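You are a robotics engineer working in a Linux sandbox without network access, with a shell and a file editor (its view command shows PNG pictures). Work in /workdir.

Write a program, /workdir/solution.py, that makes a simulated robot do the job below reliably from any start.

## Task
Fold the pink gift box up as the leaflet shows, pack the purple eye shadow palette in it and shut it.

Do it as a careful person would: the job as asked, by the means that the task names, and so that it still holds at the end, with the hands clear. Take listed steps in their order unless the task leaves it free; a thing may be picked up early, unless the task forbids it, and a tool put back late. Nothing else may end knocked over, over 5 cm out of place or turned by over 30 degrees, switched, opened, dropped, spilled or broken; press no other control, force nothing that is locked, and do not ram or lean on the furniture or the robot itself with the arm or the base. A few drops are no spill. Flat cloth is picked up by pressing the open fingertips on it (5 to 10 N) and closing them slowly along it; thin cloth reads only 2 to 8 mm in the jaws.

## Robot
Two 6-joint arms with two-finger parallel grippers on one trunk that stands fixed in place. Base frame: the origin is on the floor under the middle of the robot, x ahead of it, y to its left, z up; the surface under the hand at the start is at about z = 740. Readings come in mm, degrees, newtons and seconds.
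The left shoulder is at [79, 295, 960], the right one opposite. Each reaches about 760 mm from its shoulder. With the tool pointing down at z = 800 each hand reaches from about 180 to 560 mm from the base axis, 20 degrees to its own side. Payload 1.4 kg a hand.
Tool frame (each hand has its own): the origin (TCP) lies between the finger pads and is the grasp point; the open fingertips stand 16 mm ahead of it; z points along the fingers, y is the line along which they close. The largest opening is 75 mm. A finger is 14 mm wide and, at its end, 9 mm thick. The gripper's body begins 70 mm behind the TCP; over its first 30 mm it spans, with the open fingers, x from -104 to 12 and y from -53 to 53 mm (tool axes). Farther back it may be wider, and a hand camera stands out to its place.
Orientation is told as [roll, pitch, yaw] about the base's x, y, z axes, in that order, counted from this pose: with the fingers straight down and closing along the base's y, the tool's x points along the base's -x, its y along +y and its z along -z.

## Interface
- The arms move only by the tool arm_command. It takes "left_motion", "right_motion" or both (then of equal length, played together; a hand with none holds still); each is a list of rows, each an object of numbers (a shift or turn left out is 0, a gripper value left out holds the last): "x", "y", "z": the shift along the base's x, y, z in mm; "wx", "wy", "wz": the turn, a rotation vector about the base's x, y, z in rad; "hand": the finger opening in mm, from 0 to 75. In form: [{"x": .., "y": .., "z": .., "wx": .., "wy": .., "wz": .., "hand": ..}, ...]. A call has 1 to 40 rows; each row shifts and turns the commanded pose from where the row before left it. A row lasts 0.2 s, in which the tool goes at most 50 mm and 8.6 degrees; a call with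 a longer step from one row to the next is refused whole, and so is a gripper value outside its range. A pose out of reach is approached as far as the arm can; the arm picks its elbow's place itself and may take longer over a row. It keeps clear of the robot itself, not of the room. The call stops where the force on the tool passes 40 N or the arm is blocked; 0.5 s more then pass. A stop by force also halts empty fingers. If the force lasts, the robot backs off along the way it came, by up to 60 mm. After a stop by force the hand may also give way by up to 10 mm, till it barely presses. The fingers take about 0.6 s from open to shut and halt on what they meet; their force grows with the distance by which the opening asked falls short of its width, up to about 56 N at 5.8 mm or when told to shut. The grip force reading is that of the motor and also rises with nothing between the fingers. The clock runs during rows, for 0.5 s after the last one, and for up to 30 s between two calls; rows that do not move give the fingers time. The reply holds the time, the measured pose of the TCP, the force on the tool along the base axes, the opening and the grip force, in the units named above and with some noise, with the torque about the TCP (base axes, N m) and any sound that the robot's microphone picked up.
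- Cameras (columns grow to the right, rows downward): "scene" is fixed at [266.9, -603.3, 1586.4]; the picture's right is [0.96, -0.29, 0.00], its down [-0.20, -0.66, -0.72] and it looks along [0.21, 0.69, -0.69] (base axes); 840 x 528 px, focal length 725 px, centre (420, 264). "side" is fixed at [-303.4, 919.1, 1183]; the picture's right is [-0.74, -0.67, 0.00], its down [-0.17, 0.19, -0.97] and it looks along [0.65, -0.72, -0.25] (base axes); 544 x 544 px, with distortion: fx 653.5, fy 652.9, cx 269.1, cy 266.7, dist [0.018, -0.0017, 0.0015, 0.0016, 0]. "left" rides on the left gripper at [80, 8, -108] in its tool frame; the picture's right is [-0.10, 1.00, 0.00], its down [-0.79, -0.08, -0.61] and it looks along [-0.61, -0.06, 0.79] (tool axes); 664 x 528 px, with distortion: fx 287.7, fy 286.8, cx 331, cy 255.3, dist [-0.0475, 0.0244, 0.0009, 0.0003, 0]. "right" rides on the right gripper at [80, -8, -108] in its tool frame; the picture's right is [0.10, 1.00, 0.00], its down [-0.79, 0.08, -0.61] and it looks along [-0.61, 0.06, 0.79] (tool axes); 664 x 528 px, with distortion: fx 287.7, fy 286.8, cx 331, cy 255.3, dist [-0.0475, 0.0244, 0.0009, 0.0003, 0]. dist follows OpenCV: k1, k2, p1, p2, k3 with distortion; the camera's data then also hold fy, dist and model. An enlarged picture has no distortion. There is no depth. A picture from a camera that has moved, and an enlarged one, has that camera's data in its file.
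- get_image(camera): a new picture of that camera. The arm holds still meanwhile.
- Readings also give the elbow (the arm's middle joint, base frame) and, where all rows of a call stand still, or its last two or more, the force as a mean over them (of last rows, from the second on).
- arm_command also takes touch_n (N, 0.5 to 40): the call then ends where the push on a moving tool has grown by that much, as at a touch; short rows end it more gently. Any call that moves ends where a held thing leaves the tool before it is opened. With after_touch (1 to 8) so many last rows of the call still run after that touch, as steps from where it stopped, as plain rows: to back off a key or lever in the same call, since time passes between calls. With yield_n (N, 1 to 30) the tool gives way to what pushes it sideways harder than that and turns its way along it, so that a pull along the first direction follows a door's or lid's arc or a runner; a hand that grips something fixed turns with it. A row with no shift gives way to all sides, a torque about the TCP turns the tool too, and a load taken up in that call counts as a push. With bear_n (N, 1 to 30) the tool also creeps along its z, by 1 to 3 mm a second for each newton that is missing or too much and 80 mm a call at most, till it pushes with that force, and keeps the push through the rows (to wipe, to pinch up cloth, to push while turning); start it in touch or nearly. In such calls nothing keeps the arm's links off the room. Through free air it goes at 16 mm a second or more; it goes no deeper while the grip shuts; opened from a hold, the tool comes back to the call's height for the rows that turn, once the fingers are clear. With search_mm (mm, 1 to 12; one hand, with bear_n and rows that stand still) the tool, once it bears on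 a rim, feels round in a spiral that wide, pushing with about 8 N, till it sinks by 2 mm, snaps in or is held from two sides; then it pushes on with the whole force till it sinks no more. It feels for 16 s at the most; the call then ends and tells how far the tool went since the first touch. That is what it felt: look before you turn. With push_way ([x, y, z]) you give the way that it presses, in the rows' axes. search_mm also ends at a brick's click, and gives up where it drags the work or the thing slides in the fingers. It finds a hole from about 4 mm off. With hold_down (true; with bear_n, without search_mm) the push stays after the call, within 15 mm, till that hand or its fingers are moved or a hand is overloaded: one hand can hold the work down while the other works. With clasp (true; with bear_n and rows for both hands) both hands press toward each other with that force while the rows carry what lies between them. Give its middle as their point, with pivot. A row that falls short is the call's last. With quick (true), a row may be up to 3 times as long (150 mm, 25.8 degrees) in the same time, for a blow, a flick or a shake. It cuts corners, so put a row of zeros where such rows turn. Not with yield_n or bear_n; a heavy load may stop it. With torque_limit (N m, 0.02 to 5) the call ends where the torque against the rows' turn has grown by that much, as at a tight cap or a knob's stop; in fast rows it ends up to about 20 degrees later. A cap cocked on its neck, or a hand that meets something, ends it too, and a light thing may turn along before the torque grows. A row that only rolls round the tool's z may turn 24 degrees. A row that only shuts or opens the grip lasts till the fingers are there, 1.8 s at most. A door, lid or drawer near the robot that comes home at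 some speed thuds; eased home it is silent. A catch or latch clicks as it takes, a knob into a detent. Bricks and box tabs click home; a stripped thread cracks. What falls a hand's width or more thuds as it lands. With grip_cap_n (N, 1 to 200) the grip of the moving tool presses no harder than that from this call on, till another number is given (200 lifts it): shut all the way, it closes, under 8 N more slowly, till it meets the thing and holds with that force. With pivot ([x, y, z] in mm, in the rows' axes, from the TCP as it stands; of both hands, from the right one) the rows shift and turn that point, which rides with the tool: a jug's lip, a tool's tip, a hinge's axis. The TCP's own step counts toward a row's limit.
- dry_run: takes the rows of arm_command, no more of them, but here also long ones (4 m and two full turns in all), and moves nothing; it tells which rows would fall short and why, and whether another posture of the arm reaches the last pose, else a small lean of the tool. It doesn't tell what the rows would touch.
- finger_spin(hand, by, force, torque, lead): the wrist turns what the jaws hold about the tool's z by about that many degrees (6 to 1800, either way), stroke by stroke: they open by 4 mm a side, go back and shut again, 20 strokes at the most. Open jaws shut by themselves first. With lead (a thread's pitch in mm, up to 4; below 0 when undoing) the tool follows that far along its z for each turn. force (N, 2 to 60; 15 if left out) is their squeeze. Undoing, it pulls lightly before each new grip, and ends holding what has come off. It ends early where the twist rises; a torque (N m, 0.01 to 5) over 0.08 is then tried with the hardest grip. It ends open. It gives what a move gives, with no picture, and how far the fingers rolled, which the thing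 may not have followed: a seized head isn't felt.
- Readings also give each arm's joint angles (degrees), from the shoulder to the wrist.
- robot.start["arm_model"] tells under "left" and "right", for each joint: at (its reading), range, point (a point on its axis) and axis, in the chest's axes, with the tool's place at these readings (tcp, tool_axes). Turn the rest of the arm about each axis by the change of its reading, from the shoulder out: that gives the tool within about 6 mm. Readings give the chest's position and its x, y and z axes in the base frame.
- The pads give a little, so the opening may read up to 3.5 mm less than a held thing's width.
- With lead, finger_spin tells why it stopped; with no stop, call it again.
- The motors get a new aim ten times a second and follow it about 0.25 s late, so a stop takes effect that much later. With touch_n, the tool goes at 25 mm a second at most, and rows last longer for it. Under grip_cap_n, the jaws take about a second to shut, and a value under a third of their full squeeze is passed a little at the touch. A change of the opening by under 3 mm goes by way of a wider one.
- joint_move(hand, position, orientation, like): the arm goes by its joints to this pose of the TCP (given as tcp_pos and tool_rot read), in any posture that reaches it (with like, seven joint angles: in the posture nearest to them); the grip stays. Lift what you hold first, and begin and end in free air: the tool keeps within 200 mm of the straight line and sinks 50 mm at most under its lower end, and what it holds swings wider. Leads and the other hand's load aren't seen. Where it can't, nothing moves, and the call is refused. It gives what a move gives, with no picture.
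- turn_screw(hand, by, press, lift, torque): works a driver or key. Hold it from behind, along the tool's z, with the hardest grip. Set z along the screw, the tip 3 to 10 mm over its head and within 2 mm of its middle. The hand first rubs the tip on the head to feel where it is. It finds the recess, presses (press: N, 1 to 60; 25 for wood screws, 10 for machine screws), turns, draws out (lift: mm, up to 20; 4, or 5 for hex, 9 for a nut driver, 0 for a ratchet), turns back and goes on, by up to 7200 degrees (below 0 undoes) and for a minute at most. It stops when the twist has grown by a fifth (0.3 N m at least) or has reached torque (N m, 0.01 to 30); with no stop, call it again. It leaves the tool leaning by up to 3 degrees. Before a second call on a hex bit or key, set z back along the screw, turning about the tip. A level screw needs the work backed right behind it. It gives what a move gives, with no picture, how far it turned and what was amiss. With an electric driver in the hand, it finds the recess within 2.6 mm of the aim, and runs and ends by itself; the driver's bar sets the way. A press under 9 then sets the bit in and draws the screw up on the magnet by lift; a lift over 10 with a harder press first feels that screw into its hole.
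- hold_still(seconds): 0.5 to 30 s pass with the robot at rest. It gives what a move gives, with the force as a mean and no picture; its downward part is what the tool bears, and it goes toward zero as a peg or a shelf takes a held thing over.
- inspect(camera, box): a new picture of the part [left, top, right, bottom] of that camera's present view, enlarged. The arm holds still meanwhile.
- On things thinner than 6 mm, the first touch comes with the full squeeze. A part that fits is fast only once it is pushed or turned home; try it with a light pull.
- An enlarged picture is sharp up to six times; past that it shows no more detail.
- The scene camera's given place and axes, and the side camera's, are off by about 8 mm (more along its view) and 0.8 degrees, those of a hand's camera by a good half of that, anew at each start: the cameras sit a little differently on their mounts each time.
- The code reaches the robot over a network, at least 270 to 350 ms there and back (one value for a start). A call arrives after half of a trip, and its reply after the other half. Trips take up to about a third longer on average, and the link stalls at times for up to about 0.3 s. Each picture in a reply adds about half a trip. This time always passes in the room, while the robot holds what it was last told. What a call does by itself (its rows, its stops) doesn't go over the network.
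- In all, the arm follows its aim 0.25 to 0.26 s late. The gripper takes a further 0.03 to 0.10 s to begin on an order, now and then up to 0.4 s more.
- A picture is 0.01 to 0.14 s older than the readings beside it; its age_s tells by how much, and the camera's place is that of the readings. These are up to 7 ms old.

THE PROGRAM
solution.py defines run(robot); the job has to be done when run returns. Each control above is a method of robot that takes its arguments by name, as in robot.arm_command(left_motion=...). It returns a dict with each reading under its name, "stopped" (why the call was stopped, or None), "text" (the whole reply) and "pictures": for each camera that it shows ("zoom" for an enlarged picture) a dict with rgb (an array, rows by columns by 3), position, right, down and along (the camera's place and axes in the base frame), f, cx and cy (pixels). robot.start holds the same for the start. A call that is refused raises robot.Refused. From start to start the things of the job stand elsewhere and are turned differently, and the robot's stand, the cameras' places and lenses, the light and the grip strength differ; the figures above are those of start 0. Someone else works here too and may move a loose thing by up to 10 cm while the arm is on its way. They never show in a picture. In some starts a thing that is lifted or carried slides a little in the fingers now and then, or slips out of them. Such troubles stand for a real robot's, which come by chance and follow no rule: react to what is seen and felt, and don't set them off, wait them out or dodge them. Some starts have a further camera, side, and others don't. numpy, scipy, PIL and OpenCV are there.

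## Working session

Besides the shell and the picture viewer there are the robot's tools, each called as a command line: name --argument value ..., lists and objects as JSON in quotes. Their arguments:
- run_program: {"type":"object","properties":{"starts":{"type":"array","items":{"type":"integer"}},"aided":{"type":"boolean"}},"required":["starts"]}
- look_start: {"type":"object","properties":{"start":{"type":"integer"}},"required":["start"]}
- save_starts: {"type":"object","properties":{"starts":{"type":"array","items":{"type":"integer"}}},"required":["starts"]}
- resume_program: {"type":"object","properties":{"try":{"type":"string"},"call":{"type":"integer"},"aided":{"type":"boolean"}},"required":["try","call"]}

Start 0 reads:
clock: 0.0
left_tcp_pos: [323.9, 227.1, 1017.5]
left_tool_rot: [0.3, -0.1, 0.1]
left_ft_force: [-0.5, 0.3, -0.5]
left_moment: [-0.02, 0.03, -0.01]
left_grip_width: 75.2
left_grasp_force: 0.1
left_joint angles: [13.5, 10.3, 0.0, 84.8, 84.9, 90.3, 13.6]
left_elbow: [126.4, 283.4, 1219.3]
right_tcp_pos: [290.3, -419.5, 952.8]
right_tool_rot: [-0.7, -0.1, -0.1]
right_ft_force: [1.1, -0.3, -0.2]
right_moment: [-0.01, 0.02, 0.06]
right_grip_width: 74.8
right_grasp_force: 0.1
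right_joint angles: [-23.3, 5.9, 0.0, 104.6, 69.2, 90.5, -23.2]
right_elbow: [101.1, -321.0, 1223.9]
chest position: [0.1, -0.2, 959.9]
chest axes: [[1.0, 0.0004, 0.0], [-0.0004, 1.0, 0.0], [0.0, 0.0, 1.0]]
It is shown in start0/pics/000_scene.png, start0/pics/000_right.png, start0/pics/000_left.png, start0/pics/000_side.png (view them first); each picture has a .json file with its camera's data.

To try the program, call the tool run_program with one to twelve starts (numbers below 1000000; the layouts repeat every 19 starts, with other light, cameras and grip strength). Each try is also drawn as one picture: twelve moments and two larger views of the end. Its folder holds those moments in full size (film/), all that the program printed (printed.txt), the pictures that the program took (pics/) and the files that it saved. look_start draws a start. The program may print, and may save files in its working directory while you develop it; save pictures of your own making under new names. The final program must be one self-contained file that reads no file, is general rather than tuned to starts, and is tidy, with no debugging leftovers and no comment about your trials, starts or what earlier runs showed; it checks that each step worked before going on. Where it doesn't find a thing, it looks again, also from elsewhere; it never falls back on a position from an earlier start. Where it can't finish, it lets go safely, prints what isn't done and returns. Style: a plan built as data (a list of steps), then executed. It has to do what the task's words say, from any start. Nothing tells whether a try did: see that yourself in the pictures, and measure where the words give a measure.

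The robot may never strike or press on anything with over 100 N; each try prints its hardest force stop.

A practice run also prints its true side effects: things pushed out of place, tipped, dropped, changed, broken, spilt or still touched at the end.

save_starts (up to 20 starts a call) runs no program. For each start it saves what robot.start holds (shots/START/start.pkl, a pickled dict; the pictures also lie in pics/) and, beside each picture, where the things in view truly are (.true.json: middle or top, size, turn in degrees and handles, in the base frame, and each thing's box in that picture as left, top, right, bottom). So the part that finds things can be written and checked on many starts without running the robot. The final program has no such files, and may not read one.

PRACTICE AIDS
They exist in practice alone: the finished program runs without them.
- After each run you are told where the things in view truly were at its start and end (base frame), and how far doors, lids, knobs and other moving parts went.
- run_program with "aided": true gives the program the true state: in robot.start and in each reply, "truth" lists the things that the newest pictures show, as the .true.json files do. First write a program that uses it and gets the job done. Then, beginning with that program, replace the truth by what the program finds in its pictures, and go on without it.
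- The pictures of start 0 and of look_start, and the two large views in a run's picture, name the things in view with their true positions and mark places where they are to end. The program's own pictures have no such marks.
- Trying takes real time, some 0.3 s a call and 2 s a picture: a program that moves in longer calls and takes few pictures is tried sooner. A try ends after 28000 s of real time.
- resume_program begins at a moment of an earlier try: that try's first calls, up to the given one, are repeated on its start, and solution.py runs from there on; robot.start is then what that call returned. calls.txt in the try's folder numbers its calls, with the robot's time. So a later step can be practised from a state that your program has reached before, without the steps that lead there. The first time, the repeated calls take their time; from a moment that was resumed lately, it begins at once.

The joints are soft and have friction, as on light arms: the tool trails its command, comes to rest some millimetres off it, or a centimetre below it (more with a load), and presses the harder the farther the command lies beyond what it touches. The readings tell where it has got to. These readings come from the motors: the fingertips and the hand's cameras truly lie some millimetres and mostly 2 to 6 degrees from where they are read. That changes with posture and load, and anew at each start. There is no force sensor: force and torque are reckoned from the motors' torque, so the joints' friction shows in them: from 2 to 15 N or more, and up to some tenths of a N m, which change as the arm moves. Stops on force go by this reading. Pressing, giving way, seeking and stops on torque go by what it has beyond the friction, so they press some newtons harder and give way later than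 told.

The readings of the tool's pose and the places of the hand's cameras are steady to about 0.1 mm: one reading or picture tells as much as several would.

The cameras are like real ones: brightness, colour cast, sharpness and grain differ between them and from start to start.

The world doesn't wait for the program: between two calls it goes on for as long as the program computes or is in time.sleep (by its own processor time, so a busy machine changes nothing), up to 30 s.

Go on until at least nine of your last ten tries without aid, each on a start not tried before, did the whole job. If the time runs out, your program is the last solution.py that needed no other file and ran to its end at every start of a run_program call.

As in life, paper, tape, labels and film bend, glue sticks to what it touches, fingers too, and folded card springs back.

```bash
cd /workdir; ls -laR . | head -50; cat start0/pics/*.json; nproc; free -g; python3 -V
```

```text
.:
total 16
drwxr-xr-x  4 agent agent 4096 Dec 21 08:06 .
drwxr-xr-x 22 root  root  4096 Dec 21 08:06 ..
drwxr-xr-x  2 agent agent 4096 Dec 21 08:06 pics
drwxr-xr-x  3 agent agent 4096 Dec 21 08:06 start0

./pics:
total 8
drwxr-xr-x 2 agent agent 4096 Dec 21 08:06 .
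drwxr-xr-x 4 agent agent 4096 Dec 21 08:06 ..

./start0:
total 12
drwxr-xr-x 3 agent agent 4096 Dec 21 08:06 .
drwxr-xr-x 4 agent agent 4096 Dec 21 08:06 ..
drwxr-xr-x 2 agent agent 4096 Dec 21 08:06 pics

./start0/pics:
total 1764
drwxr-xr-x 2 agent agent   4096 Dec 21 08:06 .
drwxr-xr-x 3 agent agent   4096 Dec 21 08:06 ..
-rw-r--r-- 1 agent agent    275 Jan  1  1970 000_left.json
-rw-r--r-- 1 agent agent 435665 Jan  1  1970 000_left.png
-rw-r--r-- 1 agent agent    276 Jan  1  1970 000_right.json
-rw-r--r-- 1 agent agent 406671 Jan  1  1970 000_right.png
-rw-r--r-- 1 agent agent    196 Jan  1  1970 000_scene.json
-rw-r--r-- 1 agent agent 570655 Jan  1  1970 000_scene.png
-rw-r--r-- 1 agent agent    274 Jan  1  1970 000_side.json
-rw-r--r-- 1 agent agent 359487 Jan  1  1970 000_side.png
{"position": [244.8, 233.9, 1125.4], "right": [0.0962, 0.9953, 0.0054], "down": [0.7862, -0.0792, 0.6129], "along": [0.6105, -0.0548, -0.7901], "f": 287.7, "cx": 331.0, "cy": 255.3, "fy": 286.8, "dist": [-0.0475, 0.0244, 0.0009, 0.0003, 0], "model": "radial", "age_s": 0.035}{"position": [209.8, -426.6, 1061.0], "right": [-0.0963, 0.9953, -0.0112], "down": [0.7852, 0.0829, 0.6136], "along": [0.6117, 0.0504, -0.7895], "f": 287.7, "cx": 331.0, "cy": 255.3, "fy": 286.8, "dist": [-0.0475, 0.0244, 0.0009, 0.0003, 0], "model": "radial", "age_s": 0.028}{"position": [266.9, -603.3, 1586.4], "right": [0.9578, -0.2876, 0.0], "down": [-0.1981, -0.6597, -0.725], "along": [0.2085, 0.6943, -0.6888], "f": 725.3, "cx": 420.0, "cy": 264.0, "age_s": 0.098}{"position": [-303.4, 919.1, 1183.0], "right": [-0.7388, -0.674, 0.0], "down": [-0.1693, 0.1856, -0.9679], "along": [0.6523, -0.7151, -0.2512], "f": 653.5, "cx": 269.1, "cy": 266.7, "fy": 652.9, "dist": [0.018, -0.0017, 0.0015, 0.0016, 0], "model": "radial",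 "age_s": 0.089}2
               total        used        free      shared  buff/cache   available
Mem:               3           0           3           0           0           3
Swap:              0           0           0
Python 3.13.15
```

View /workdir/start0/pics/000_scene.png

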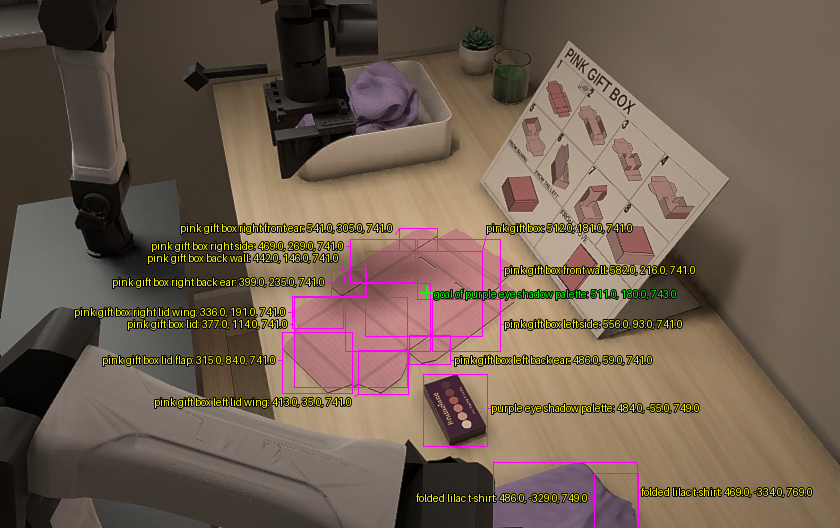

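View /workdir/start0/pics/000_right.png

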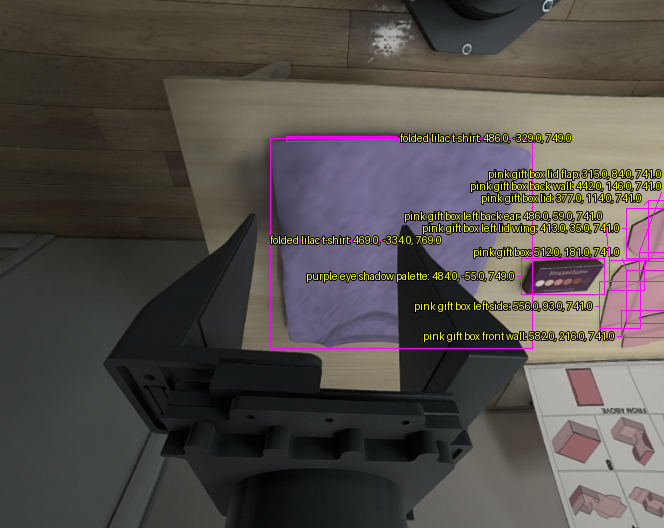

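View /workdir/start0/pics/000_left.png

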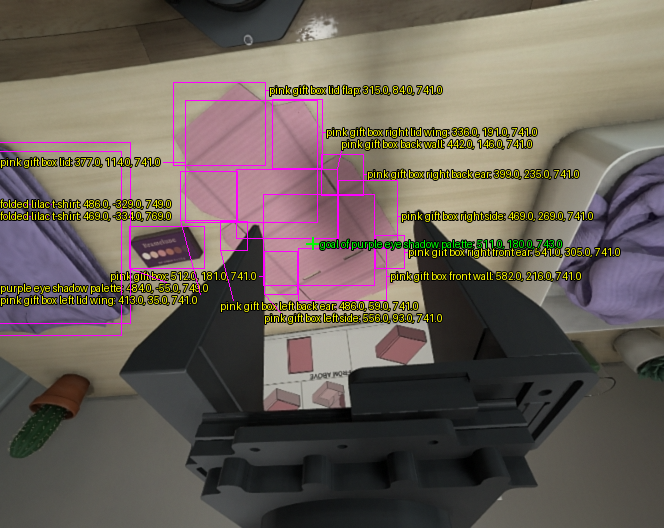

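View /workdir/start0/pics/000_side.png

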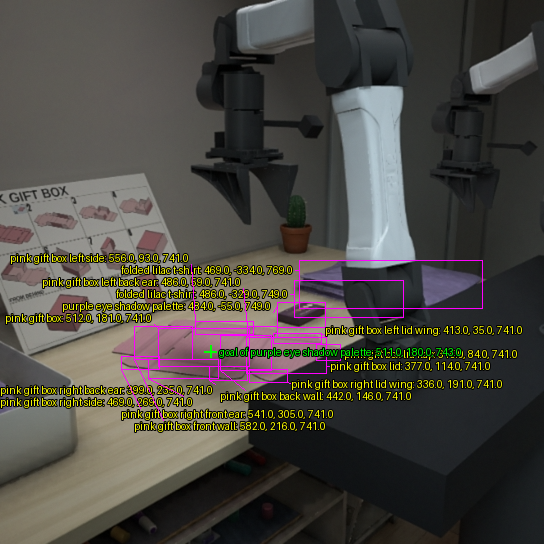

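save_starts --starts '[0,1,2,3,4,5,6,7,8,9,10,11,12,13,14,15,16,17,18]'

```text
shots/0: start.pkl, pics/000_scene.true.json, pics/000_right.true.json, pics/000_left.true.json, pics/000_side.true.json
shots/1: start.pkl, pics/000_scene.true.json, pics/000_right.true.json, pics/000_left.true.json, pics/000_side.true.json
shots/2: start.pkl, pics/000_scene.true.json, pics/000_right.true.json, pics/000_left.true.json, pics/000_side.true.json
shots/3: start.pkl, pics/000_scene.true.json, pics/000_right.true.json, pics/000_left.true.json, pics/000_side.true.json
shots/4: start.pkl, pics/000_scene.true.json, pics/000_right.true.json, pics/000_left.true.json, pics/000_side.true.json
shots/5: start.pkl, pics/000_scene.true.json, pics/000_right.true.json, pics/000_left.true.json, pics/000_side.true.json
shots/6: start.pkl, pics/000_scene.true.json, pics/000_right.true.json, pics/000_left.true.json, pics/000_side.true.json
shots/7: start.pkl, pics/000_scene.true.json, pics/000_right.true.json, pics/000_left.true.json, pics/000_side.true.json
shots/8: start.pkl, pics/000_scene.true.json, pics/000_right.true.json, pics/000_left.true.json, pics/000_side.true.json
shots/9: start.pkl, pics/000_scene.true.json, pics/000_right.true.json, pics/000_left.true.json, pics/000_side.true.json
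shots/10: start.pkl, pics/000_scene.true.json, pics/000_right.true.json, pics/000_left.true.json, pics/000_side.true.json
shots/11: start.pkl, pics/000_scene.true.json, pics/000_right.true.json, pics/000_left.true.json, pics/000_side.true.json
shots/12: start.pkl, pics/000_scene.true.json, pics/000_right.true.json, pics/000_left.true.json, pics/000_side.true.json
shots/13: start.pkl, pics/000_scene.true.json, pics/000_right.true.json, pics/000_left.true.json, pics/000_side.true.json
shots/14: start.pkl, pics/000_scene.true.json, pics/000_right.true.json, pics/000_left.true.json, pics/000_side.true.json
shots/15: start.pkl, pics/000_scene.true.json, pics/000_right.true.json, pics/000_left.true.json, pics/000_side.true.json
shots/16: start.pkl, pics/000_scene.true.json, pics/000_right.true.json, pics/000_left.true.json, pics/000_side.true.json
shots/17: start.pkl, pics/000_scene.true.json, pics/000_right.true.json, pics/000_left.true.json, pics/000_side.true.json
shots/18: start.pkl, pics/000_scene.true.json, pics/000_right.true.json, pics/000_left.true.json, pics/000_side.true.json
```

```bash
cd /workdir; cat > solution.py <<'EOF'
import numpy as np, cv2
def run(robot):
    print(robot.start.keys())
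    print(robot.start['text'])
    print(robot.start['arm_model'])
    print(robot.start.get('truth'))
    r=robot.inspect(camera='scene', box=[470,30,740,340])
    r=robot.inspect(camera='scene', box=[490,40,630,180])
    r=robot.inspect(camera='scene', box=[580,110,720,250])
    r=robot.inspect(camera='scene', box=[480,130,620,270])
    r=robot.inspect(camera='scene', box=[540,200,680,340])
    r=robot.inspect(camera='scene', box=[270,210,520,410])
    r=robot.inspect(camera='side', box=[0,170,180,330])
    r=robot.inspect(camera='left', box=[150,70,430,340])
    print(r.keys()); print(r['text'])
    print([m for m in dir(robot) if not m.startswith('_')])
EOF
```

```text
(no output)
```

run_program --starts '[0]' --aided true

```text
start 0: the program ran to its end; ended at 4 s after 8 calls; force stops 0; side effects: none; picture: runs/002_start0/film.png
truly, at the start (base frame, mm): pink gift box middle [512.0, 181.0, 741.0], turned 116.0 degrees; purple eye shadow palette middle [484.0, -55.0, 749.0], turned 96.0 degrees; pink gift box inside top [511.0, 180.0, 743.0], turned 116.0 degrees; folded lilac t-shirt middle [469.0, -334.0, 769.0], turned -89.0 degrees; pink gift box right lid wing middle [336.0, 191.0, 741.0], turned to 0.0 degrees (shut 90.0, open 0.0); folded lilac t-shirt middle [486.0, -329.0, 749.0], turned -91.0 degrees; pink gift box right back ear middle [399.0, 235.0, 741.0], turned to 0.0 degrees (shut 90.0, open 0.0); pink gift box lid middle [377.0, 114.0, 741.0], turned to -0.0 degrees (shut 90.0, open 0.0); pink gift box back wall middle [442.0, 146.0, 741.0], turned to -0.0 degrees (shut 90.0, open 0.0); pink gift box lid flap middle [315.0, 84.0, 741.0], turned to 0.0 degrees (shut 90.0, open 0.0); pink gift box right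 side middle [469.0, 269.0, 741.0], turned to -0.0 degrees (shut 90.0, open 0.0); pink gift box left lid wing middle [413.0, 35.0, 741.0], turned to 0.0 degrees (shut 90.0, open 0.0); pink gift box right front ear middle [541.0, 305.0, 741.0], turned to -0.0 degrees (shut 90.0, open 0.0); pink gift box left back ear middle [486.0, 59.0, 741.0], turned to 0.0 degrees (shut 90.0, open 0.0); pink gift box front wall middle [582.0, 216.0, 741.0], turned to -0.0 degrees (shut 90.0, open 0.0); pink gift box left side middle [556.0, 93.0, 741.0], turned to -0.0 degrees (shut 90.0, open 0.0)
truly, at the end (base frame, mm): pink gift box middle [512.0, 181.0, 741.0], turned 116.0 degrees; purple eye shadow palette middle [484.0, -55.0, 749.0], turned 96.0 degrees; pink gift box inside top [511.0, 180.0, 743.0], turned 116.0 degrees; folded lilac t-shirt middle [469.0, -334.0, 769.0], turned -89.0 degrees; pink gift box right lid wing middle [336.0, 191.0, 741.0], turned to 0.0 degrees (shut 90.0, open 0.0); folded lilac t-shirt middle [486.0, -329.0, 749.0], turned -91.0 degrees; pink gift box right back ear middle [399.0, 235.0, 741.0], turned to 0.0 degrees (shut 90.0, open 0.0); pink gift box lid middle [377.0, 114.0, 741.0], turned to -0.0 degrees (shut 90.0, open 0.0); pink gift box back wall middle [442.0, 146.0, 741.0], turned to -0.0 degrees (shut 90.0, open 0.0); pink gift box lid flap middle [315.0, 84.0, 741.0], turned to 0.0 degrees (shut 90.0, open 0.0); pink gift box right side middle [469.0, 269.0, 741.0], turned to -0.0 degrees (shut 90.0, open 0.0); pink gift box left lid wing middle [413.0, 35.0, 741.0], turned to 0.0 degrees (shut 90.0, open 0.0); pink gift box right front ear middle [541.0, 305.0, 741.0], turned to -0.0 degrees (shut 90.0, open 0.0); pink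 gift box left back ear middle [486.0, 59.0, 741.0], turned to 0.0 degrees (shut 90.0, open 0.0); pink gift box front wall middle [582.0, 216.0, 741.0], turned to -0.0 degrees (shut 90.0, open 0.0); pink gift box left side middle [556.0, 93.0, 741.0], turned to -0.0 degrees (shut 90.0, open 0.0)
truly, parts that move: pink gift box right lid wing turns from 90 (shut) to 0 (open) degrees: 0 at the start, 0 to 0 on the way, 0 at the end; pink gift box right back ear turns from 90 (shut) to 0 (open) degrees: 0 at the start, 0 to 0 on the way, 0 at the end; pink gift box lid turns from 90 (shut) to 0 (open) degrees: -0 at the start, -0 to -0 on the way, -0 at the end; pink gift box back wall turns from 90 (shut) to 0 (open) degrees: -0 at the start, -0 to -0 on the way, -0 at the end; pink gift box lid flap turns from 90 (shut) to 0 (open) degrees: 0 at the start, 0 to 0 on the way, 0 at the end; pink gift box right side turns from 90 (shut) to 0 (open) degrees: -0 at the start, -0 to -0 on the way, -0 at the end; pink gift box left lid wing turns from 90 (shut) to 0 (open) degrees: 0 at the start, 0 to 0 on the way, 0 at the end; pink gift box right front ear turns from 90 (shut) to 0 (open) degrees: -0 at the start, -0 to -0 on the way, -0 at the end
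322.0, 197.0, 741.0]], 'moves': 'turns', 'axis': [0.9, 0.44, 0.0], 'pivot': [345.0, 179.0, 741.0], 'now': 0.0, 'shut_open': [90.0, 0.0]}, {'name': 'folded lilac t-shirt', 'centre': [486.0, -329.0, 749.0], 'size': [286.0, 372.0, 20.0], 'yaw': -91.0, 'tilt': 0, 'foot_top_z': [736.0, 762.0]}, {'name': 'pink gift box right back ear', 'centre': [399.0, 235.0, 741.0], 'handles': [[385.0, 223.0, 741.0]], 'moves': 'turns', 'axis': [-0.44, 0.9, 0.0], 'pivot': [421.0, 246.0, 741.0], 'now': 0.0, 'shut_open': [90.0, 0.0]}, {'name': 'pink gift box lid', 'centre': [377.0, 114.0, 741.0], 'moves': 'turns', 'axis': [-0.44, 0.9, 0.0], 'pivot': [423.0, 137.0, 741.0], 'now': -0.0, 'shut_open': [90.0, 0.0]}, {'name': 'pink gift box back wall', 'centre': [442.0, 146.0, 741.0], 'moves': 'turns', 'axis': [-0.44, 0.9, 0.0], 'pivot': [461.0, 156.0, 741.0], 'now': -0.0, 'shut_open': [90.0, 0.0]}, {'name': 'pink gift box lid flap', 'centre': [315.0, 84.0, 741.0], 'handles': [[306.0, 79.0, 741.0]], 'moves': 'turns', 'axis': [-0.44, 0.9, 0.0], 'pivot': [331.0, 91.0, 741.0], 'now': 0.0, 'shut_open': [90.0, 0.0]}, {'name': 'pink gift box right side', 'centre': [469.0, 269.0, 741.0], 'moves': 'turns', 'axis': [0.9, 0.44, 0.0], 'pivot': [478.0, 250.0, 741.0], 'now': -0.0, 'shut_open': [90.0, 0.0]}, {'name': 'pink gift box left lid wing', 'centre': [413.0, 35.0, 741.0], 'handles': [[409.0, 20.0, 741.0]], 'moves': 'turns', 'axis': [-0.9, -0.44, 0.0], 'pivot': [408.0, 50.0, 741.0], 'now': 0.0, 'shut_open': [90.0, 0.0]}, {'name': 'pink gift box right front ear', 'centre': [541.0, 305.0, 741.0], 'handles': [[561.0, 310.0, 741.0]], 'moves': 'turns', 'axis': [0.44, -0.9, 0.0], 'pivot': [516.0, 293.0, 741.0], 'now': -0.0, 'shut_open': [90.0, 0.0]}, {'name': 'pink gift box left back ear', 'centre': [486.0, 59.0,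 741.0], 'handles': [[466.0, 59.0, 741.0]], 'moves': 'turns', 'axis': [-0.44, 0.9, 0.0], 'pivot': [508.0, 69.0, 741.0], 'now': 0.0, 'shut_open': [90.0, 0.0]}, {'name': 'pink gift box front wall', 'centre': [582.0, 216.0, 741.0], 'moves': 'turns', 'axis': [0.44, -0.9, 0.0], 'pivot': [563.0, 206.0, 741.0], 'now': -0.0, 'shut_open': [90.0, 0.0]}, {'name': 'pink gift box left side', 'centre': [556.0, 93.0, 741.0], 'moves': 'turns', 'axis': [-0.9, -0.44, 0.0], 'pivot': [546.0, 113.0, 741.0], 'now': -0.0, 'shut_open': [90.0, 0.0]}]
dict_keys(['stopped', 'text', '1.89 times; it has an f, cx and cy of its own', 'truth', 'pictures'])
1.89 times; it has an f, cx and cy of its own
['Refused', 'start']
```

```bash
cd /workdir; ls -R runs | head -60; head -c 6000 runs/002_start0/printed.txt; cat runs/002_start0/calls.txt; echo; python3 -c "
import json
for t in json.load(open('shots/0/pics/000_scene.true.json')): print(t)"
```

```text
runs:
002_start0

runs/002_start0:
calls.txt
film
film.png
pics
printed.txt
solution.py

runs/002_start0/film:
00_0s.png
01_0s.png
02_0s.png
03_0s.png
04_0s.png
05_0s.png
06_4s.png
07_4s.png
08_4s.png
09_4s.png
10_4s.png
11_4s.png

runs/002_start0/pics:
000_left.json
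000_left.png
000_right.json
000_right.png
000_scene.json
000_scene.png
000_side.json
000_side.png
001_zoom.json
001_zoom.png
002_zoom.json
002_zoom.png
003_zoom.json
003_zoom.png
004_zoom.json
004_zoom.png
005_zoom.json
005_zoom.png
006_zoom.json
006_zoom.png
007_zoom.json
007_zoom.png
008_zoom.json
008_zoom.png
dict_keys(['stopped', 'text', 'clock', 'left_tcp_pos', 'left_tool_rot', 'left_ft_force', 'left_moment', 'left_grip_width', 'left_grasp_force', 'left_joint angles', 'left_elbow', 'right_tcp_pos', 'right_tool_rot', 'right_ft_force', 'right_moment', 'right_grip_width', 'right_grasp_force', 'right_joint angles', 'right_elbow', 'chest position', 'chest axes', 'truth', 'pictures', 'arm_model'])
clock: 0.0
left_tcp_pos: [323.9, 227.1, 1017.5]
left_tool_rot: [0.3, -0.1, 0.1]
left_ft_force: [-0.5, 0.3, -0.5]
left_moment: [-0.02, 0.03, -0.01]
left_grip_width: 75.2
left_grasp_force: 0.1
left_joint angles: [13.5, 10.3, 0.0, 84.8, 84.9, 90.3, 13.6]
left_elbow: [126.4, 283.4, 1219.3]
right_tcp_pos: [290.3, -419.5, 952.8]
right_tool_rot: [-0.7, -0.1, -0.1]
right_ft_force: [1.1, -0.3, -0.2]
right_moment: [-0.01, 0.02, 0.06]
right_grip_width: 74.8
right_grasp_force: 0.1
right_joint angles: [-23.3, 5.9, 0.0, 104.6, 69.2, 90.5, -23.2]
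right_elbow: [101.1, -321.0, 1223.9]
chest position: [0.1, -0.2, 959.9]
chest axes: [[1.0, 0.0004, 0.0], [-0.0004, 1.0, 0.0], [0.0, 0.0, 1.0]]
{'left': {'at': [13.48, 10.28, 0.0, 84.79, 84.92, 90.28, 13.57], 'range': [[-148.0, 173.0], [-88.0, 118.0], [0.0, 0.0], [2.0, 175.0], [-88.0, 88.0], [2.0, 178.0], [-118.0, 118.0]], 'point': [[60.0, 300.0, -40.9], [79.4, 295.3, 0.0], [79.4, 295.3, 0.0], [125.3, 284.3, 259.8], [367.7, 226.2, 297.9], [406.2, 217.0, 223.9], [367.8, 226.4, 188.6]], 'axis': [[0.0, 0.0, -1.0], [0.2331, 0.9724, 0.0], [0.0, 0.0, 0.0], [0.2331, 0.9724, 0.0], [0.2331, 0.9724, 0.0], [0.9724, -0.2331, 0.0001], [-0.0013, -0.0047, 1.0]], 'slides': [False, False, False, False, False, False, False], 'tcp': [324.0, 226.9, 57.5], 'tool_axes': [[-1.0, -0.0015, -0.0013], [-0.0015, 1.0, 0.0047], [0.0013, 0.0047, -1.0]]}, 'right': {'at': [-23.3, 5.87, 0.0, 104.57, 69.17, 90.54, -23.23], 'range': [[-148.0, 173.0], [-88.0, 118.0], [0.0, 0.0], [2.0, 175.0], [-88.0, 88.0], [2.0, 178.0], [-118.0, 118.0]], 'point': [[60.0, -300.0, -40.9], [78.4, -307.9, 0.0], [78.4, -307.9, 0.0], [103.2, -318.6, 262.6], [333.3, -417.7, 233.3], [370.0, -433.5, 159.6], [333.8, -418.3, 124.0]], 'axis': [[0.0, 0.0, 1.0], [0.3955, 0.9185, 0.0], [0.0, 0.0, 0.0], [0.3955, 0.9185, 0.0], [0.3955, 0.9185, 0.0], [-0.9184, 0.3955, -0.0069], [0.0026, -0.0114, -0.9999]], 'slides': [False, False, False, False, False, False, False], 'tcp': [290.1, -419.7, -7.1], 'tool_axes': [[-1.0, 0.0013, -0.0026], [0.0013, 0.9999, -0.0114], [0.0026, -0.0114, -0.9999]]}}
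[{'name': 'pink gift box', 'centre': [512.0, 181.0, 741.0], 'size': [153.0, 113.0, 3.0], 'yaw': 116.0, 'tilt': 0, 'foot_top_z': [740.0, 743.0]}, {'name': 'purple eye shadow palette', 'centre': [484.0, -55.0, 749.0], 'size': [96.0, 54.0, 18.0], 'yaw': 96.0, 'tilt': 0, 'foot_top_z': [740.0, 758.0]}, {'name': 'pink gift box inside', 'top': [511.0, 180.0, 743.0], 'size': [126.0, 76.0], 'yaw': 116.0}, {'name': 'folded lilac t-shirt', 'centre': [469.0, -334.0, 769.0], 'size': [286.0, 372.0, 20.0], 'yaw': -89.0, 'tilt': 0, 'foot_top_z': [760.0, 779.0]}, {'name': 'pink gift box right lid wing', 'centre': [336.0, 191.0, 741.0], 'handles': [[322.0, 197.0, 741.0]], 'moves': 'turns', 'axis': [0.9, 0.44, 0.0], 'pivot': [345.0, 179.0, 741.0], 'now': 0.0, 'shut_open': [90.0, 0.0]}, {'name': 'folded lilac t-shirt', 'centre': [486.0, -329.0, 749.0], 'size': [286.0, 372.0, 20.0], 'yaw': -91.0, 'tilt': 0, 'foot_top_z': [736.0, 762.0]}, {'name': 'pink gift box right back ear', 'centre': [399.0, 235.0, 741.0], 'handles': [[385.0, 223.0, 741.0]], 'moves': 'turns', 'axis': [-0.44, 0.9, 0.0], 'pivot': [421.0, 246.0, 741.0], 'now': 0.0, 'shut_open': [90.0, 0.0]}, {'name': 'pink gift box lid', 'centre': [377.0, 114.0, 741.0], 'moves': 'turns', 'axis': [-0.44, 0.9, 0.0], 'pivot': [423.0, 137.0, 741.0], 'now': -0.0, 'shut_open': [90.0, 0.0]}, {'name': 'pink gift box back wall', 'centre': [442.0, 146.0, 741.0], 'moves': 'turns', 'axis': [-0.44, 0.9, 0.0], 'pivot': [461.0, 156.0, 741.0], 'now': -0.0, 'shut_open': [90.0, 0.0]}, {'name': 'pink gift box lid flap', 'centre': [315.0, 84.0, 741.0], 'handles': [[306.0, 79.0, 741.0]], 'moves': 'turns', 'axis': [-0.44, 0.9, 0.0], 'pivot': [331.0, 91.0, 741.0], 'now': 0.0, 'shut_open': [90.0, 0.0]}, {'name': 'pink gift box right side', 'centre': [469.0, 269.0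, 741.0], 'moves': 'turns', 'axis': [0.9, 0.44, 0.0], 'pivot': [478.0, 250.0, 741.0], 'now': -0.0, 'shut_open': [90.0, 0.0]}, {'name': 'pink gift box left lid wing', 'centre': [413.0, 35.0, 741.0], 'handles': [[409.0, 20.0, 741.0]], 'moves': 'turns', 'axis': [-0.9, -0.44, 0.0], 'pivot': [408.0, 50.0, 741.0], 'now': 0.0, 'shut_open': [90.0, 0.0]}, {'name': 'pink gift box right front ear', 'centre': [541.0, 305.0, 741.0], 'handles': [[561.0, 310.0, 741.0]], 'moves': 'turns', 'axis': [0.44, -0.9, 0.0], 'pivot': [516.0, 293.0, 741.0], 'now': -0.0, 'shut_open': [90.0, 0.0]}, {'name': 'pink gift box left back ear', 'centre': [486.0, 59.0, 741.0], 'handles': [[466.0, 59.0, 741.0]], 'moves': 'turns', 'axis': [-0.44, 0.9, 0.0], 'pivot': [508.0, 69.0, 741.0], 'now': 0.0, 'shut_open': [90.0, 0.0]}, {'name': 'pink gift box front wall', 'centre': [582.0, 216.0, 741.0], 'moves': 'turns', 'axis': [0.44, -0.9, 0.0], 'pivot': [563.0, 206.0, 741.0], 'now': -0.0, 'shut_open': [90.0, 0.0]}, {'name': 'pink gift box left side', 'centre': [556.0, 93.0, 741.0], 'moves': 'turns', 'axis': [-0.9, -0.44, 0.0], 'pivot': [546.0, 113.0, 741.0], 'now': -0.0, 'shut_open': [90.0, 0.0]}]
dict_keys(['stopped', 'text', '1.89 times; it has an f, cx and cy of its own', 'truth', 'pictures'])
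1.89 times; it has an f, cx and cy of its own
['Refused', 'start']
1 0.2 s inspect
2 0.7 s inspect
3 1.1 s inspect
4 1.6 s inspect
5 2.1 s inspect
6 2.5 s inspect
7 3.0 s inspect
8 3.5 s inspect

time_s
things
```

View /workdir/runs/002_start0/pics/001_zoom.png

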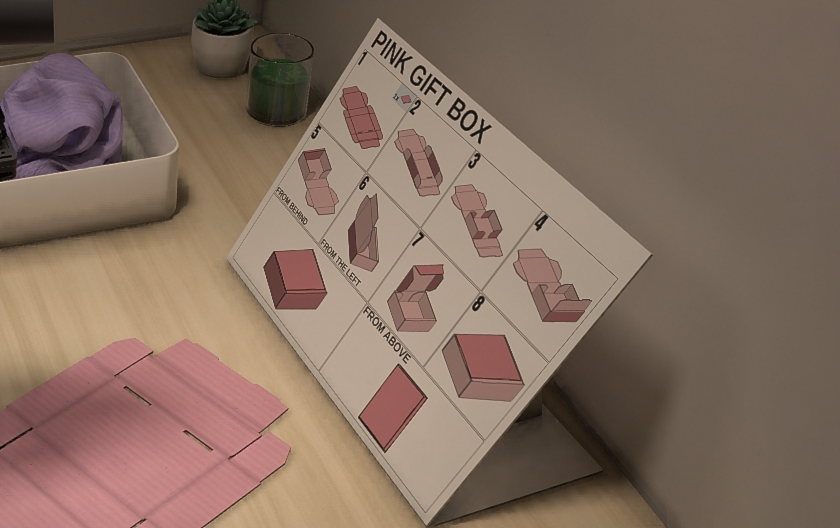

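View /workdir/runs/002_start0/pics/002_zoom.png

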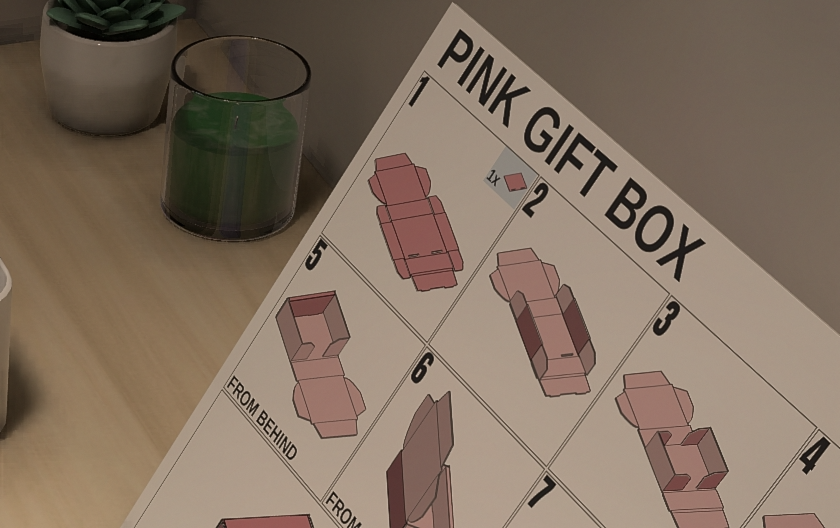

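View /workdir/runs/002_start0/pics/003_zoom.png

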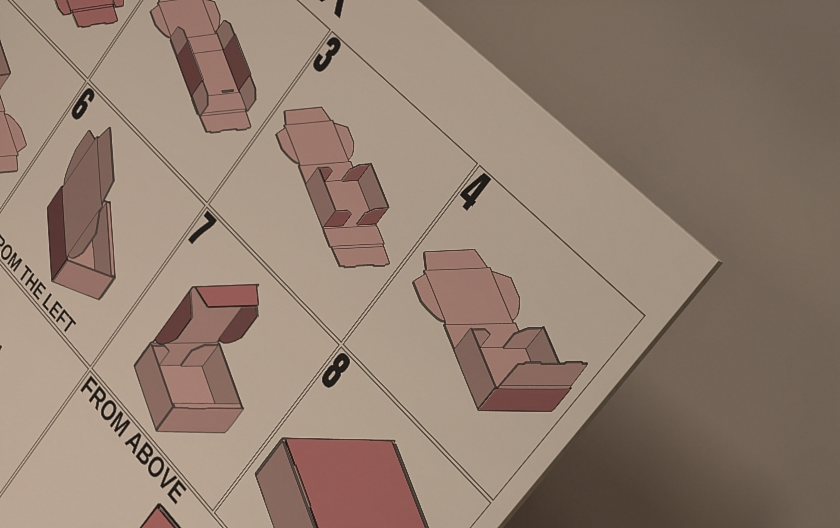

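View /workdir/runs/002_start0/pics/004_zoom.png

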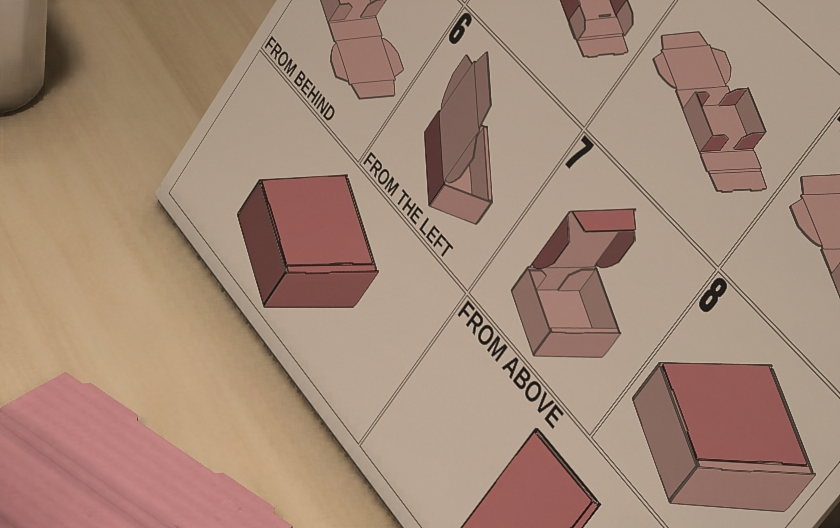

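View /workdir/runs/002_start0/pics/006_zoom.png

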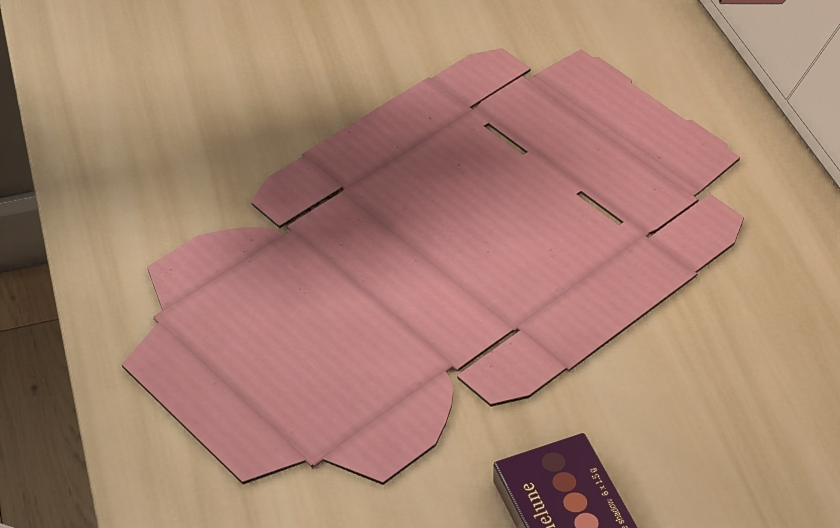

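View /workdir/runs/002_start0/pics/008_zoom.png

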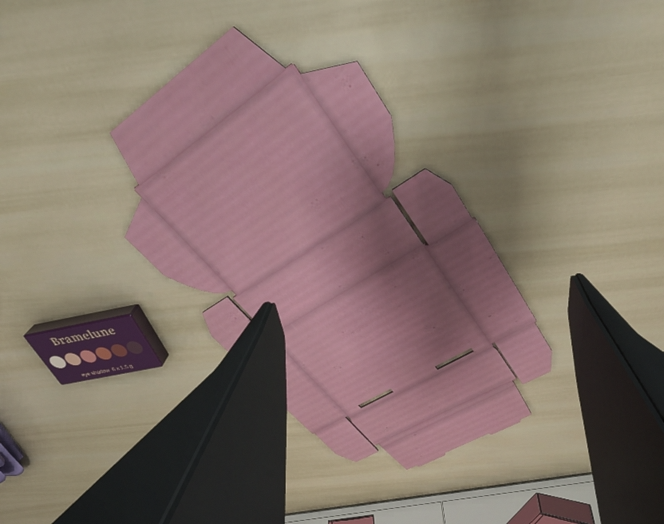

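```bash
cd /workdir; cat > /tmp/ov.py <<'EOF'
import json,glob,pickle,numpy as np,cv2
ims=[]
for s in range(19):
    st=pickle.load(open(f'shots/{s}/start.pkl','rb'))
    T={}
    for f in glob.glob(f'shots/{s}/pics/*.true.json'):
        d=json.load(open(f))
        for t in d['things']: T[t['name']]=t
    b=T['pink gift box']; p=T['purple eye shadow palette']
    print(s,b['centre'],b['size'],b['yaw'],'| pal',p['centre'],p['size'],p['yaw'],'| in',T['pink gift box inside']['size'], list(st['pictures']), st['left_tcp_pos'],st['right_tcp_pos'], st['chest position'])
    print('    ',[ (n,T[n].get('centre')) for n in T if not n.startswith('pink') and not n.startswith('purple')])
    ims.append(cv2.resize(st['pictures']['scene']['rgb'][:,:,::-1],(630,396)))
    cv2.putText(ims[-1],str(s),(10,30),0,1,(0,255,0),2)
ims.append(ims[0]*0);ims.append(ims[0]*0)
cv2.imwrite('/tmp/a.png',np.vstack([np.hstack(ims[i*3:i*3+3]) for i in range(3)]))
cv2.imwrite('/tmp/b.png',np.vstack([np.hstack(ims[i*3:i*3+3]) for i in range(3,7)]))
print(set(n for s in range(19) for f in glob.glob(f'shots/{s}/pics/*.true.json') for n in [t['name'] for t in json.load(open(f))['things']]))
EOF
python3 /tmp/ov.py; pip list 2>/dev/null
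```

```text
0 [512.0, 181.0, 741.0] [153.0, 113.0, 3.0] 116.0 | pal [484.0, -55.0, 749.0] [96.0, 54.0, 18.0] 96.0 | in [126.0, 76.0] ['scene', 'right', 'left', 'side'] [323.9, 227.1, 1017.5] [290.3, -419.5, 952.8] [0.1, -0.2, 959.9]
     [('folded lilac t-shirt', [486.0, -329.0, 749.0])]
1 [472.0, 84.0, 741.0] [153.0, 113.0, 3.0] -2.0 | pal [620.0, -92.0, 749.0] [96.0, 54.0, 18.0] -170.0 | in [126.0, 76.0] ['scene', 'right', 'left', 'side'] [298.9, 147.0, 1022.8] [301.4, -144.7, 1007.0] [0.0, 0.0, 959.9]
     [('folded lilac t-shirt', [536.0, -329.0, 749.0])]
2 [491.0, 48.0, 741.0] [153.0, 113.0, 3.0] -30.0 | pal [400.0, -135.0, 749.0] [96.0, 54.0, 18.0] -95.0 | in [126.0, 76.0] ['scene', 'right', 'left', 'side'] [294.3, 156.3, 1008.5] [317.2, -106.8, 990.5] [-0.1, 0.1, 960.0]
     [('folded lilac t-shirt', [486.0, -379.0, 749.0])]
3 [273.0, 123.0, 741.0] [153.0, 113.0, 3.0] -31.0 | pal [321.0, -181.0, 749.0] [96.0, 54.0, 18.0] 144.0 | in [126.0, 76.0] ['scene', 'right', 'left', 'side'] [309.2, 245.9, 953.5] [287.9, -430.1, 952.1] [-0.1, -0.1, 960.0]
     [('folded lilac t-shirt', [386.0, -429.0, 749.0])]
4 [513.0, 2.0, 741.0] [153.0, 113.0, 3.0] 29.0 | pal [430.0, -174.0, 749.0] [96.0, 54.0, 18.0] 120.0 | in [126.0, 76.0] ['scene', 'right', 'left', 'side'] [310.3, 123.4, 999.4] [351.2, -230.9, 1002.9] [0.1, -0.2, 960.0]
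     [('folded lilac t-shirt', [469.0, -484.0, 769.0])]
5 [384.0, 36.0, 741.0] [153.0, 113.0, 3.0] 40.0 | pal [224.0, -192.0, 749.0] [96.0, 54.0, 18.0] 172.0 | in [126.0, 76.0] ['scene', 'right', 'left', 'side'] [267.7, 56.3, 1009.1] [302.9, -138.7, 973.8] [0.1, 0.1, 960.0]
     []
6 [334.0, 159.0, 741.0] [153.0, 113.0, 3.0] -1.0 | pal [238.0, -63.0, 749.0] [96.0, 54.0, 18.0] -179.0 | in [126.0, 76.0] ['scene', 'right', 'left', 'side'] [289.0, 270.3, 953.3] [272.4, 0.6, 953.0] [0.1, 0.0, 960.0]
     []
7 [373.0, 186.0, 741.0] [153.0, 113.0, 3.0] -96.0 | pal [352.0, -36.0, 749.0] [96.0, 54.0, 18.0] 166.0 | in [126.0, 76.0] ['scene', 'right', 'left', 'side'] [306.5, 250.0, 1005.4] [272.0, -7.4, 952.5] [0.0, 0.0, 960.0]
     [('folded lilac t-shirt', [369.0, -284.0, 769.0])]
8 [503.0, 232.0, 741.0] [153.0, 113.0, 3.0] -117.0 | pal [589.0, -35.0, 749.0] [96.0, 54.0, 18.0] 179.0 | in [126.0, 76.0] ['scene', 'right', 'left', 'side'] [299.6, 257.8, 1002.6] [382.0, -434.7, 949.8] [0.1, -0.2, 960.0]
     [('folded lilac t-shirt', [536.0, -329.0, 749.0])]
9 [454.0, 136.0, 741.0] [153.0, 113.0, 3.0] -83.0 | pal [440.0, -57.0, 749.0] [96.0, 54.0, 18.0] 33.0 | in [126.0, 76.0] ['scene', 'right', 'left', 'side'] [345.2, 190.7, 952.4] [284.2, -428.1, 977.6] [-0.1, -0.0, 959.9]
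     [('folded lilac t-shirt', [486.0, -329.0, 749.0])]
10 [517.0, 168.0, 741.0] [153.0, 113.0, 3.0] 160.0 | pal [614.0, -155.0, 749.0] [96.0, 54.0, 18.0] -30.0 | in [126.0, 76.0] ['scene', 'right', 'left', 'side'] [232.9, 491.9, 1014.5] [285.3, -430.2, 951.4] [0.0, 0.0, 960.0]
     [('folded lilac t-shirt', [536.0, -429.0, 749.0]), ('white washing basket', [575.0, 540.0, 785.0]), ('lilac t-shirt', [597.0, 548.0, 788.0])]
11 [536.0, 79.0, 741.0] [153.0, 113.0, 3.0] 73.0 | pal [511.0, -124.0, 749.0] [96.0, 54.0, 18.0] -180.0 | in [126.0, 76.0] ['scene', 'right', 'left', 'side'] [350.8, 180.4, 953.7] [331.8, -518.6, 954.2] [0.0, -0.0, 960.1]
     [('folded lilac t-shirt', [486.0, -379.0, 749.0])]
12 [532.0, 152.0, 741.0] [153.0, 113.0, 3.0] 77.0 | pal [531.0, -70.0, 749.0] [96.0, 54.0, 18.0] -16.0 | in [126.0, 76.0] ['scene', 'right', 'left', 'side'] [321.9, 228.5, 1015.4] [282.5, -431.0, 973.7] [0.1, -0.1, 960.0]
     [('folded lilac t-shirt', [486.0, -329.0, 749.0])]
13 [422.0, 172.0, 741.0] [153.0, 113.0, 3.0] -52.0 | pal [438.0, -26.0, 749.0] [96.0, 54.0, 18.0] 172.0 | in [126.0, 76.0] ['scene', 'right', 'left', 'side'] [372.5, 257.2, 953.2] [300.6, -403.4, 951.7] [-0.0, 0.2, 960.1]
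     [('folded lilac t-shirt', [436.0, -329.0, 749.0])]
14 [420.0, 82.0, 741.0] [153.0, 113.0, 3.0] -128.0 | pal [325.0, -142.0, 749.0] [96.0, 54.0, 18.0] 160.0 | in [126.0, 76.0] ['scene', 'right', 'left', 'side'] [308.6, 128.0, 953.5] [349.0, -182.7, 953.1] [-0.0, -0.0, 960.0]
     [('folded lilac t-shirt', [436.0, -379.0, 749.0])]
15 [429.0, 185.0, 741.0] [153.0, 113.0, 3.0] 82.0 | pal [258.0, -57.0, 749.0] [96.0, 54.0, 18.0] 150.0 | in [126.0, 76.0] ['scene', 'right', 'left', 'side'] [338.1, 270.6, 953.8] [271.4, -33.5, 954.3] [-0.2, 0.1, 960.2]
     []
16 [382.0, 210.0, 741.0] [153.0, 113.0, 3.0] -126.0 | pal [445.0, -50.0, 749.0] [96.0, 54.0, 18.0] -145.0 | in [126.0, 76.0] ['scene', 'right', 'left', 'side'] [309.0, 245.5, 953.8] [305.4, -385.2, 949.6] [0.0, 0.0, 959.9]
     [('folded lilac t-shirt', [436.0, -329.0, 749.0])]
17 [513.0, 175.0, 741.0] [153.0, 113.0, 3.0] -70.0 | pal [409.0, -126.0, 749.0] [96.0, 54.0, 18.0] -148.0 | in [126.0, 76.0] ['scene', 'right', 'left', 'side'] [330.7, 216.3, 952.5] [289.2, -420.6, 951.1] [-0.1, -0.0, 960.1]
     [('folded lilac t-shirt', [536.0, -379.0, 749.0])]
18 [462.0, 74.0, 741.0] [153.0, 113.0, 3.0] 104.0 | pal [426.0, -235.0, 749.0] [96.0, 54.0, 18.0] -69.0 | in [126.0, 76.0] ['scene', 'right', 'left', 'side'] [261.4, 459.1, 1009.6] [324.6, -526.8, 953.9] [0.0, -0.3, 959.9]
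     [('folded lilac t-shirt', [386.0, -479.0, 749.0]), ('lilac t-shirt', [447.0, 498.0, 788.0]), ('white washing basket', [425.0, 490.0, 785.0])]
{'white washing basket', 'folded lilac t-shirt', 'pink gift box left back ear', 'pink gift box right back ear', 'pink gift box inner wall', 'pink gift box front wall', 'pink gift box left lid wing', 'pink gift box wall top', 'pink gift box left side', 'pink gift box left front ear', 'pink gift box lid', 'pink gift box lid flap', 'pink gift box', 'pink gift box back wall', 'pink gift box right front ear', 'pink gift box inside', 'pink gift box right lid wing', 'pink gift box right side', 'purple eye shadow palette', 'lilac t-shirt'}
```

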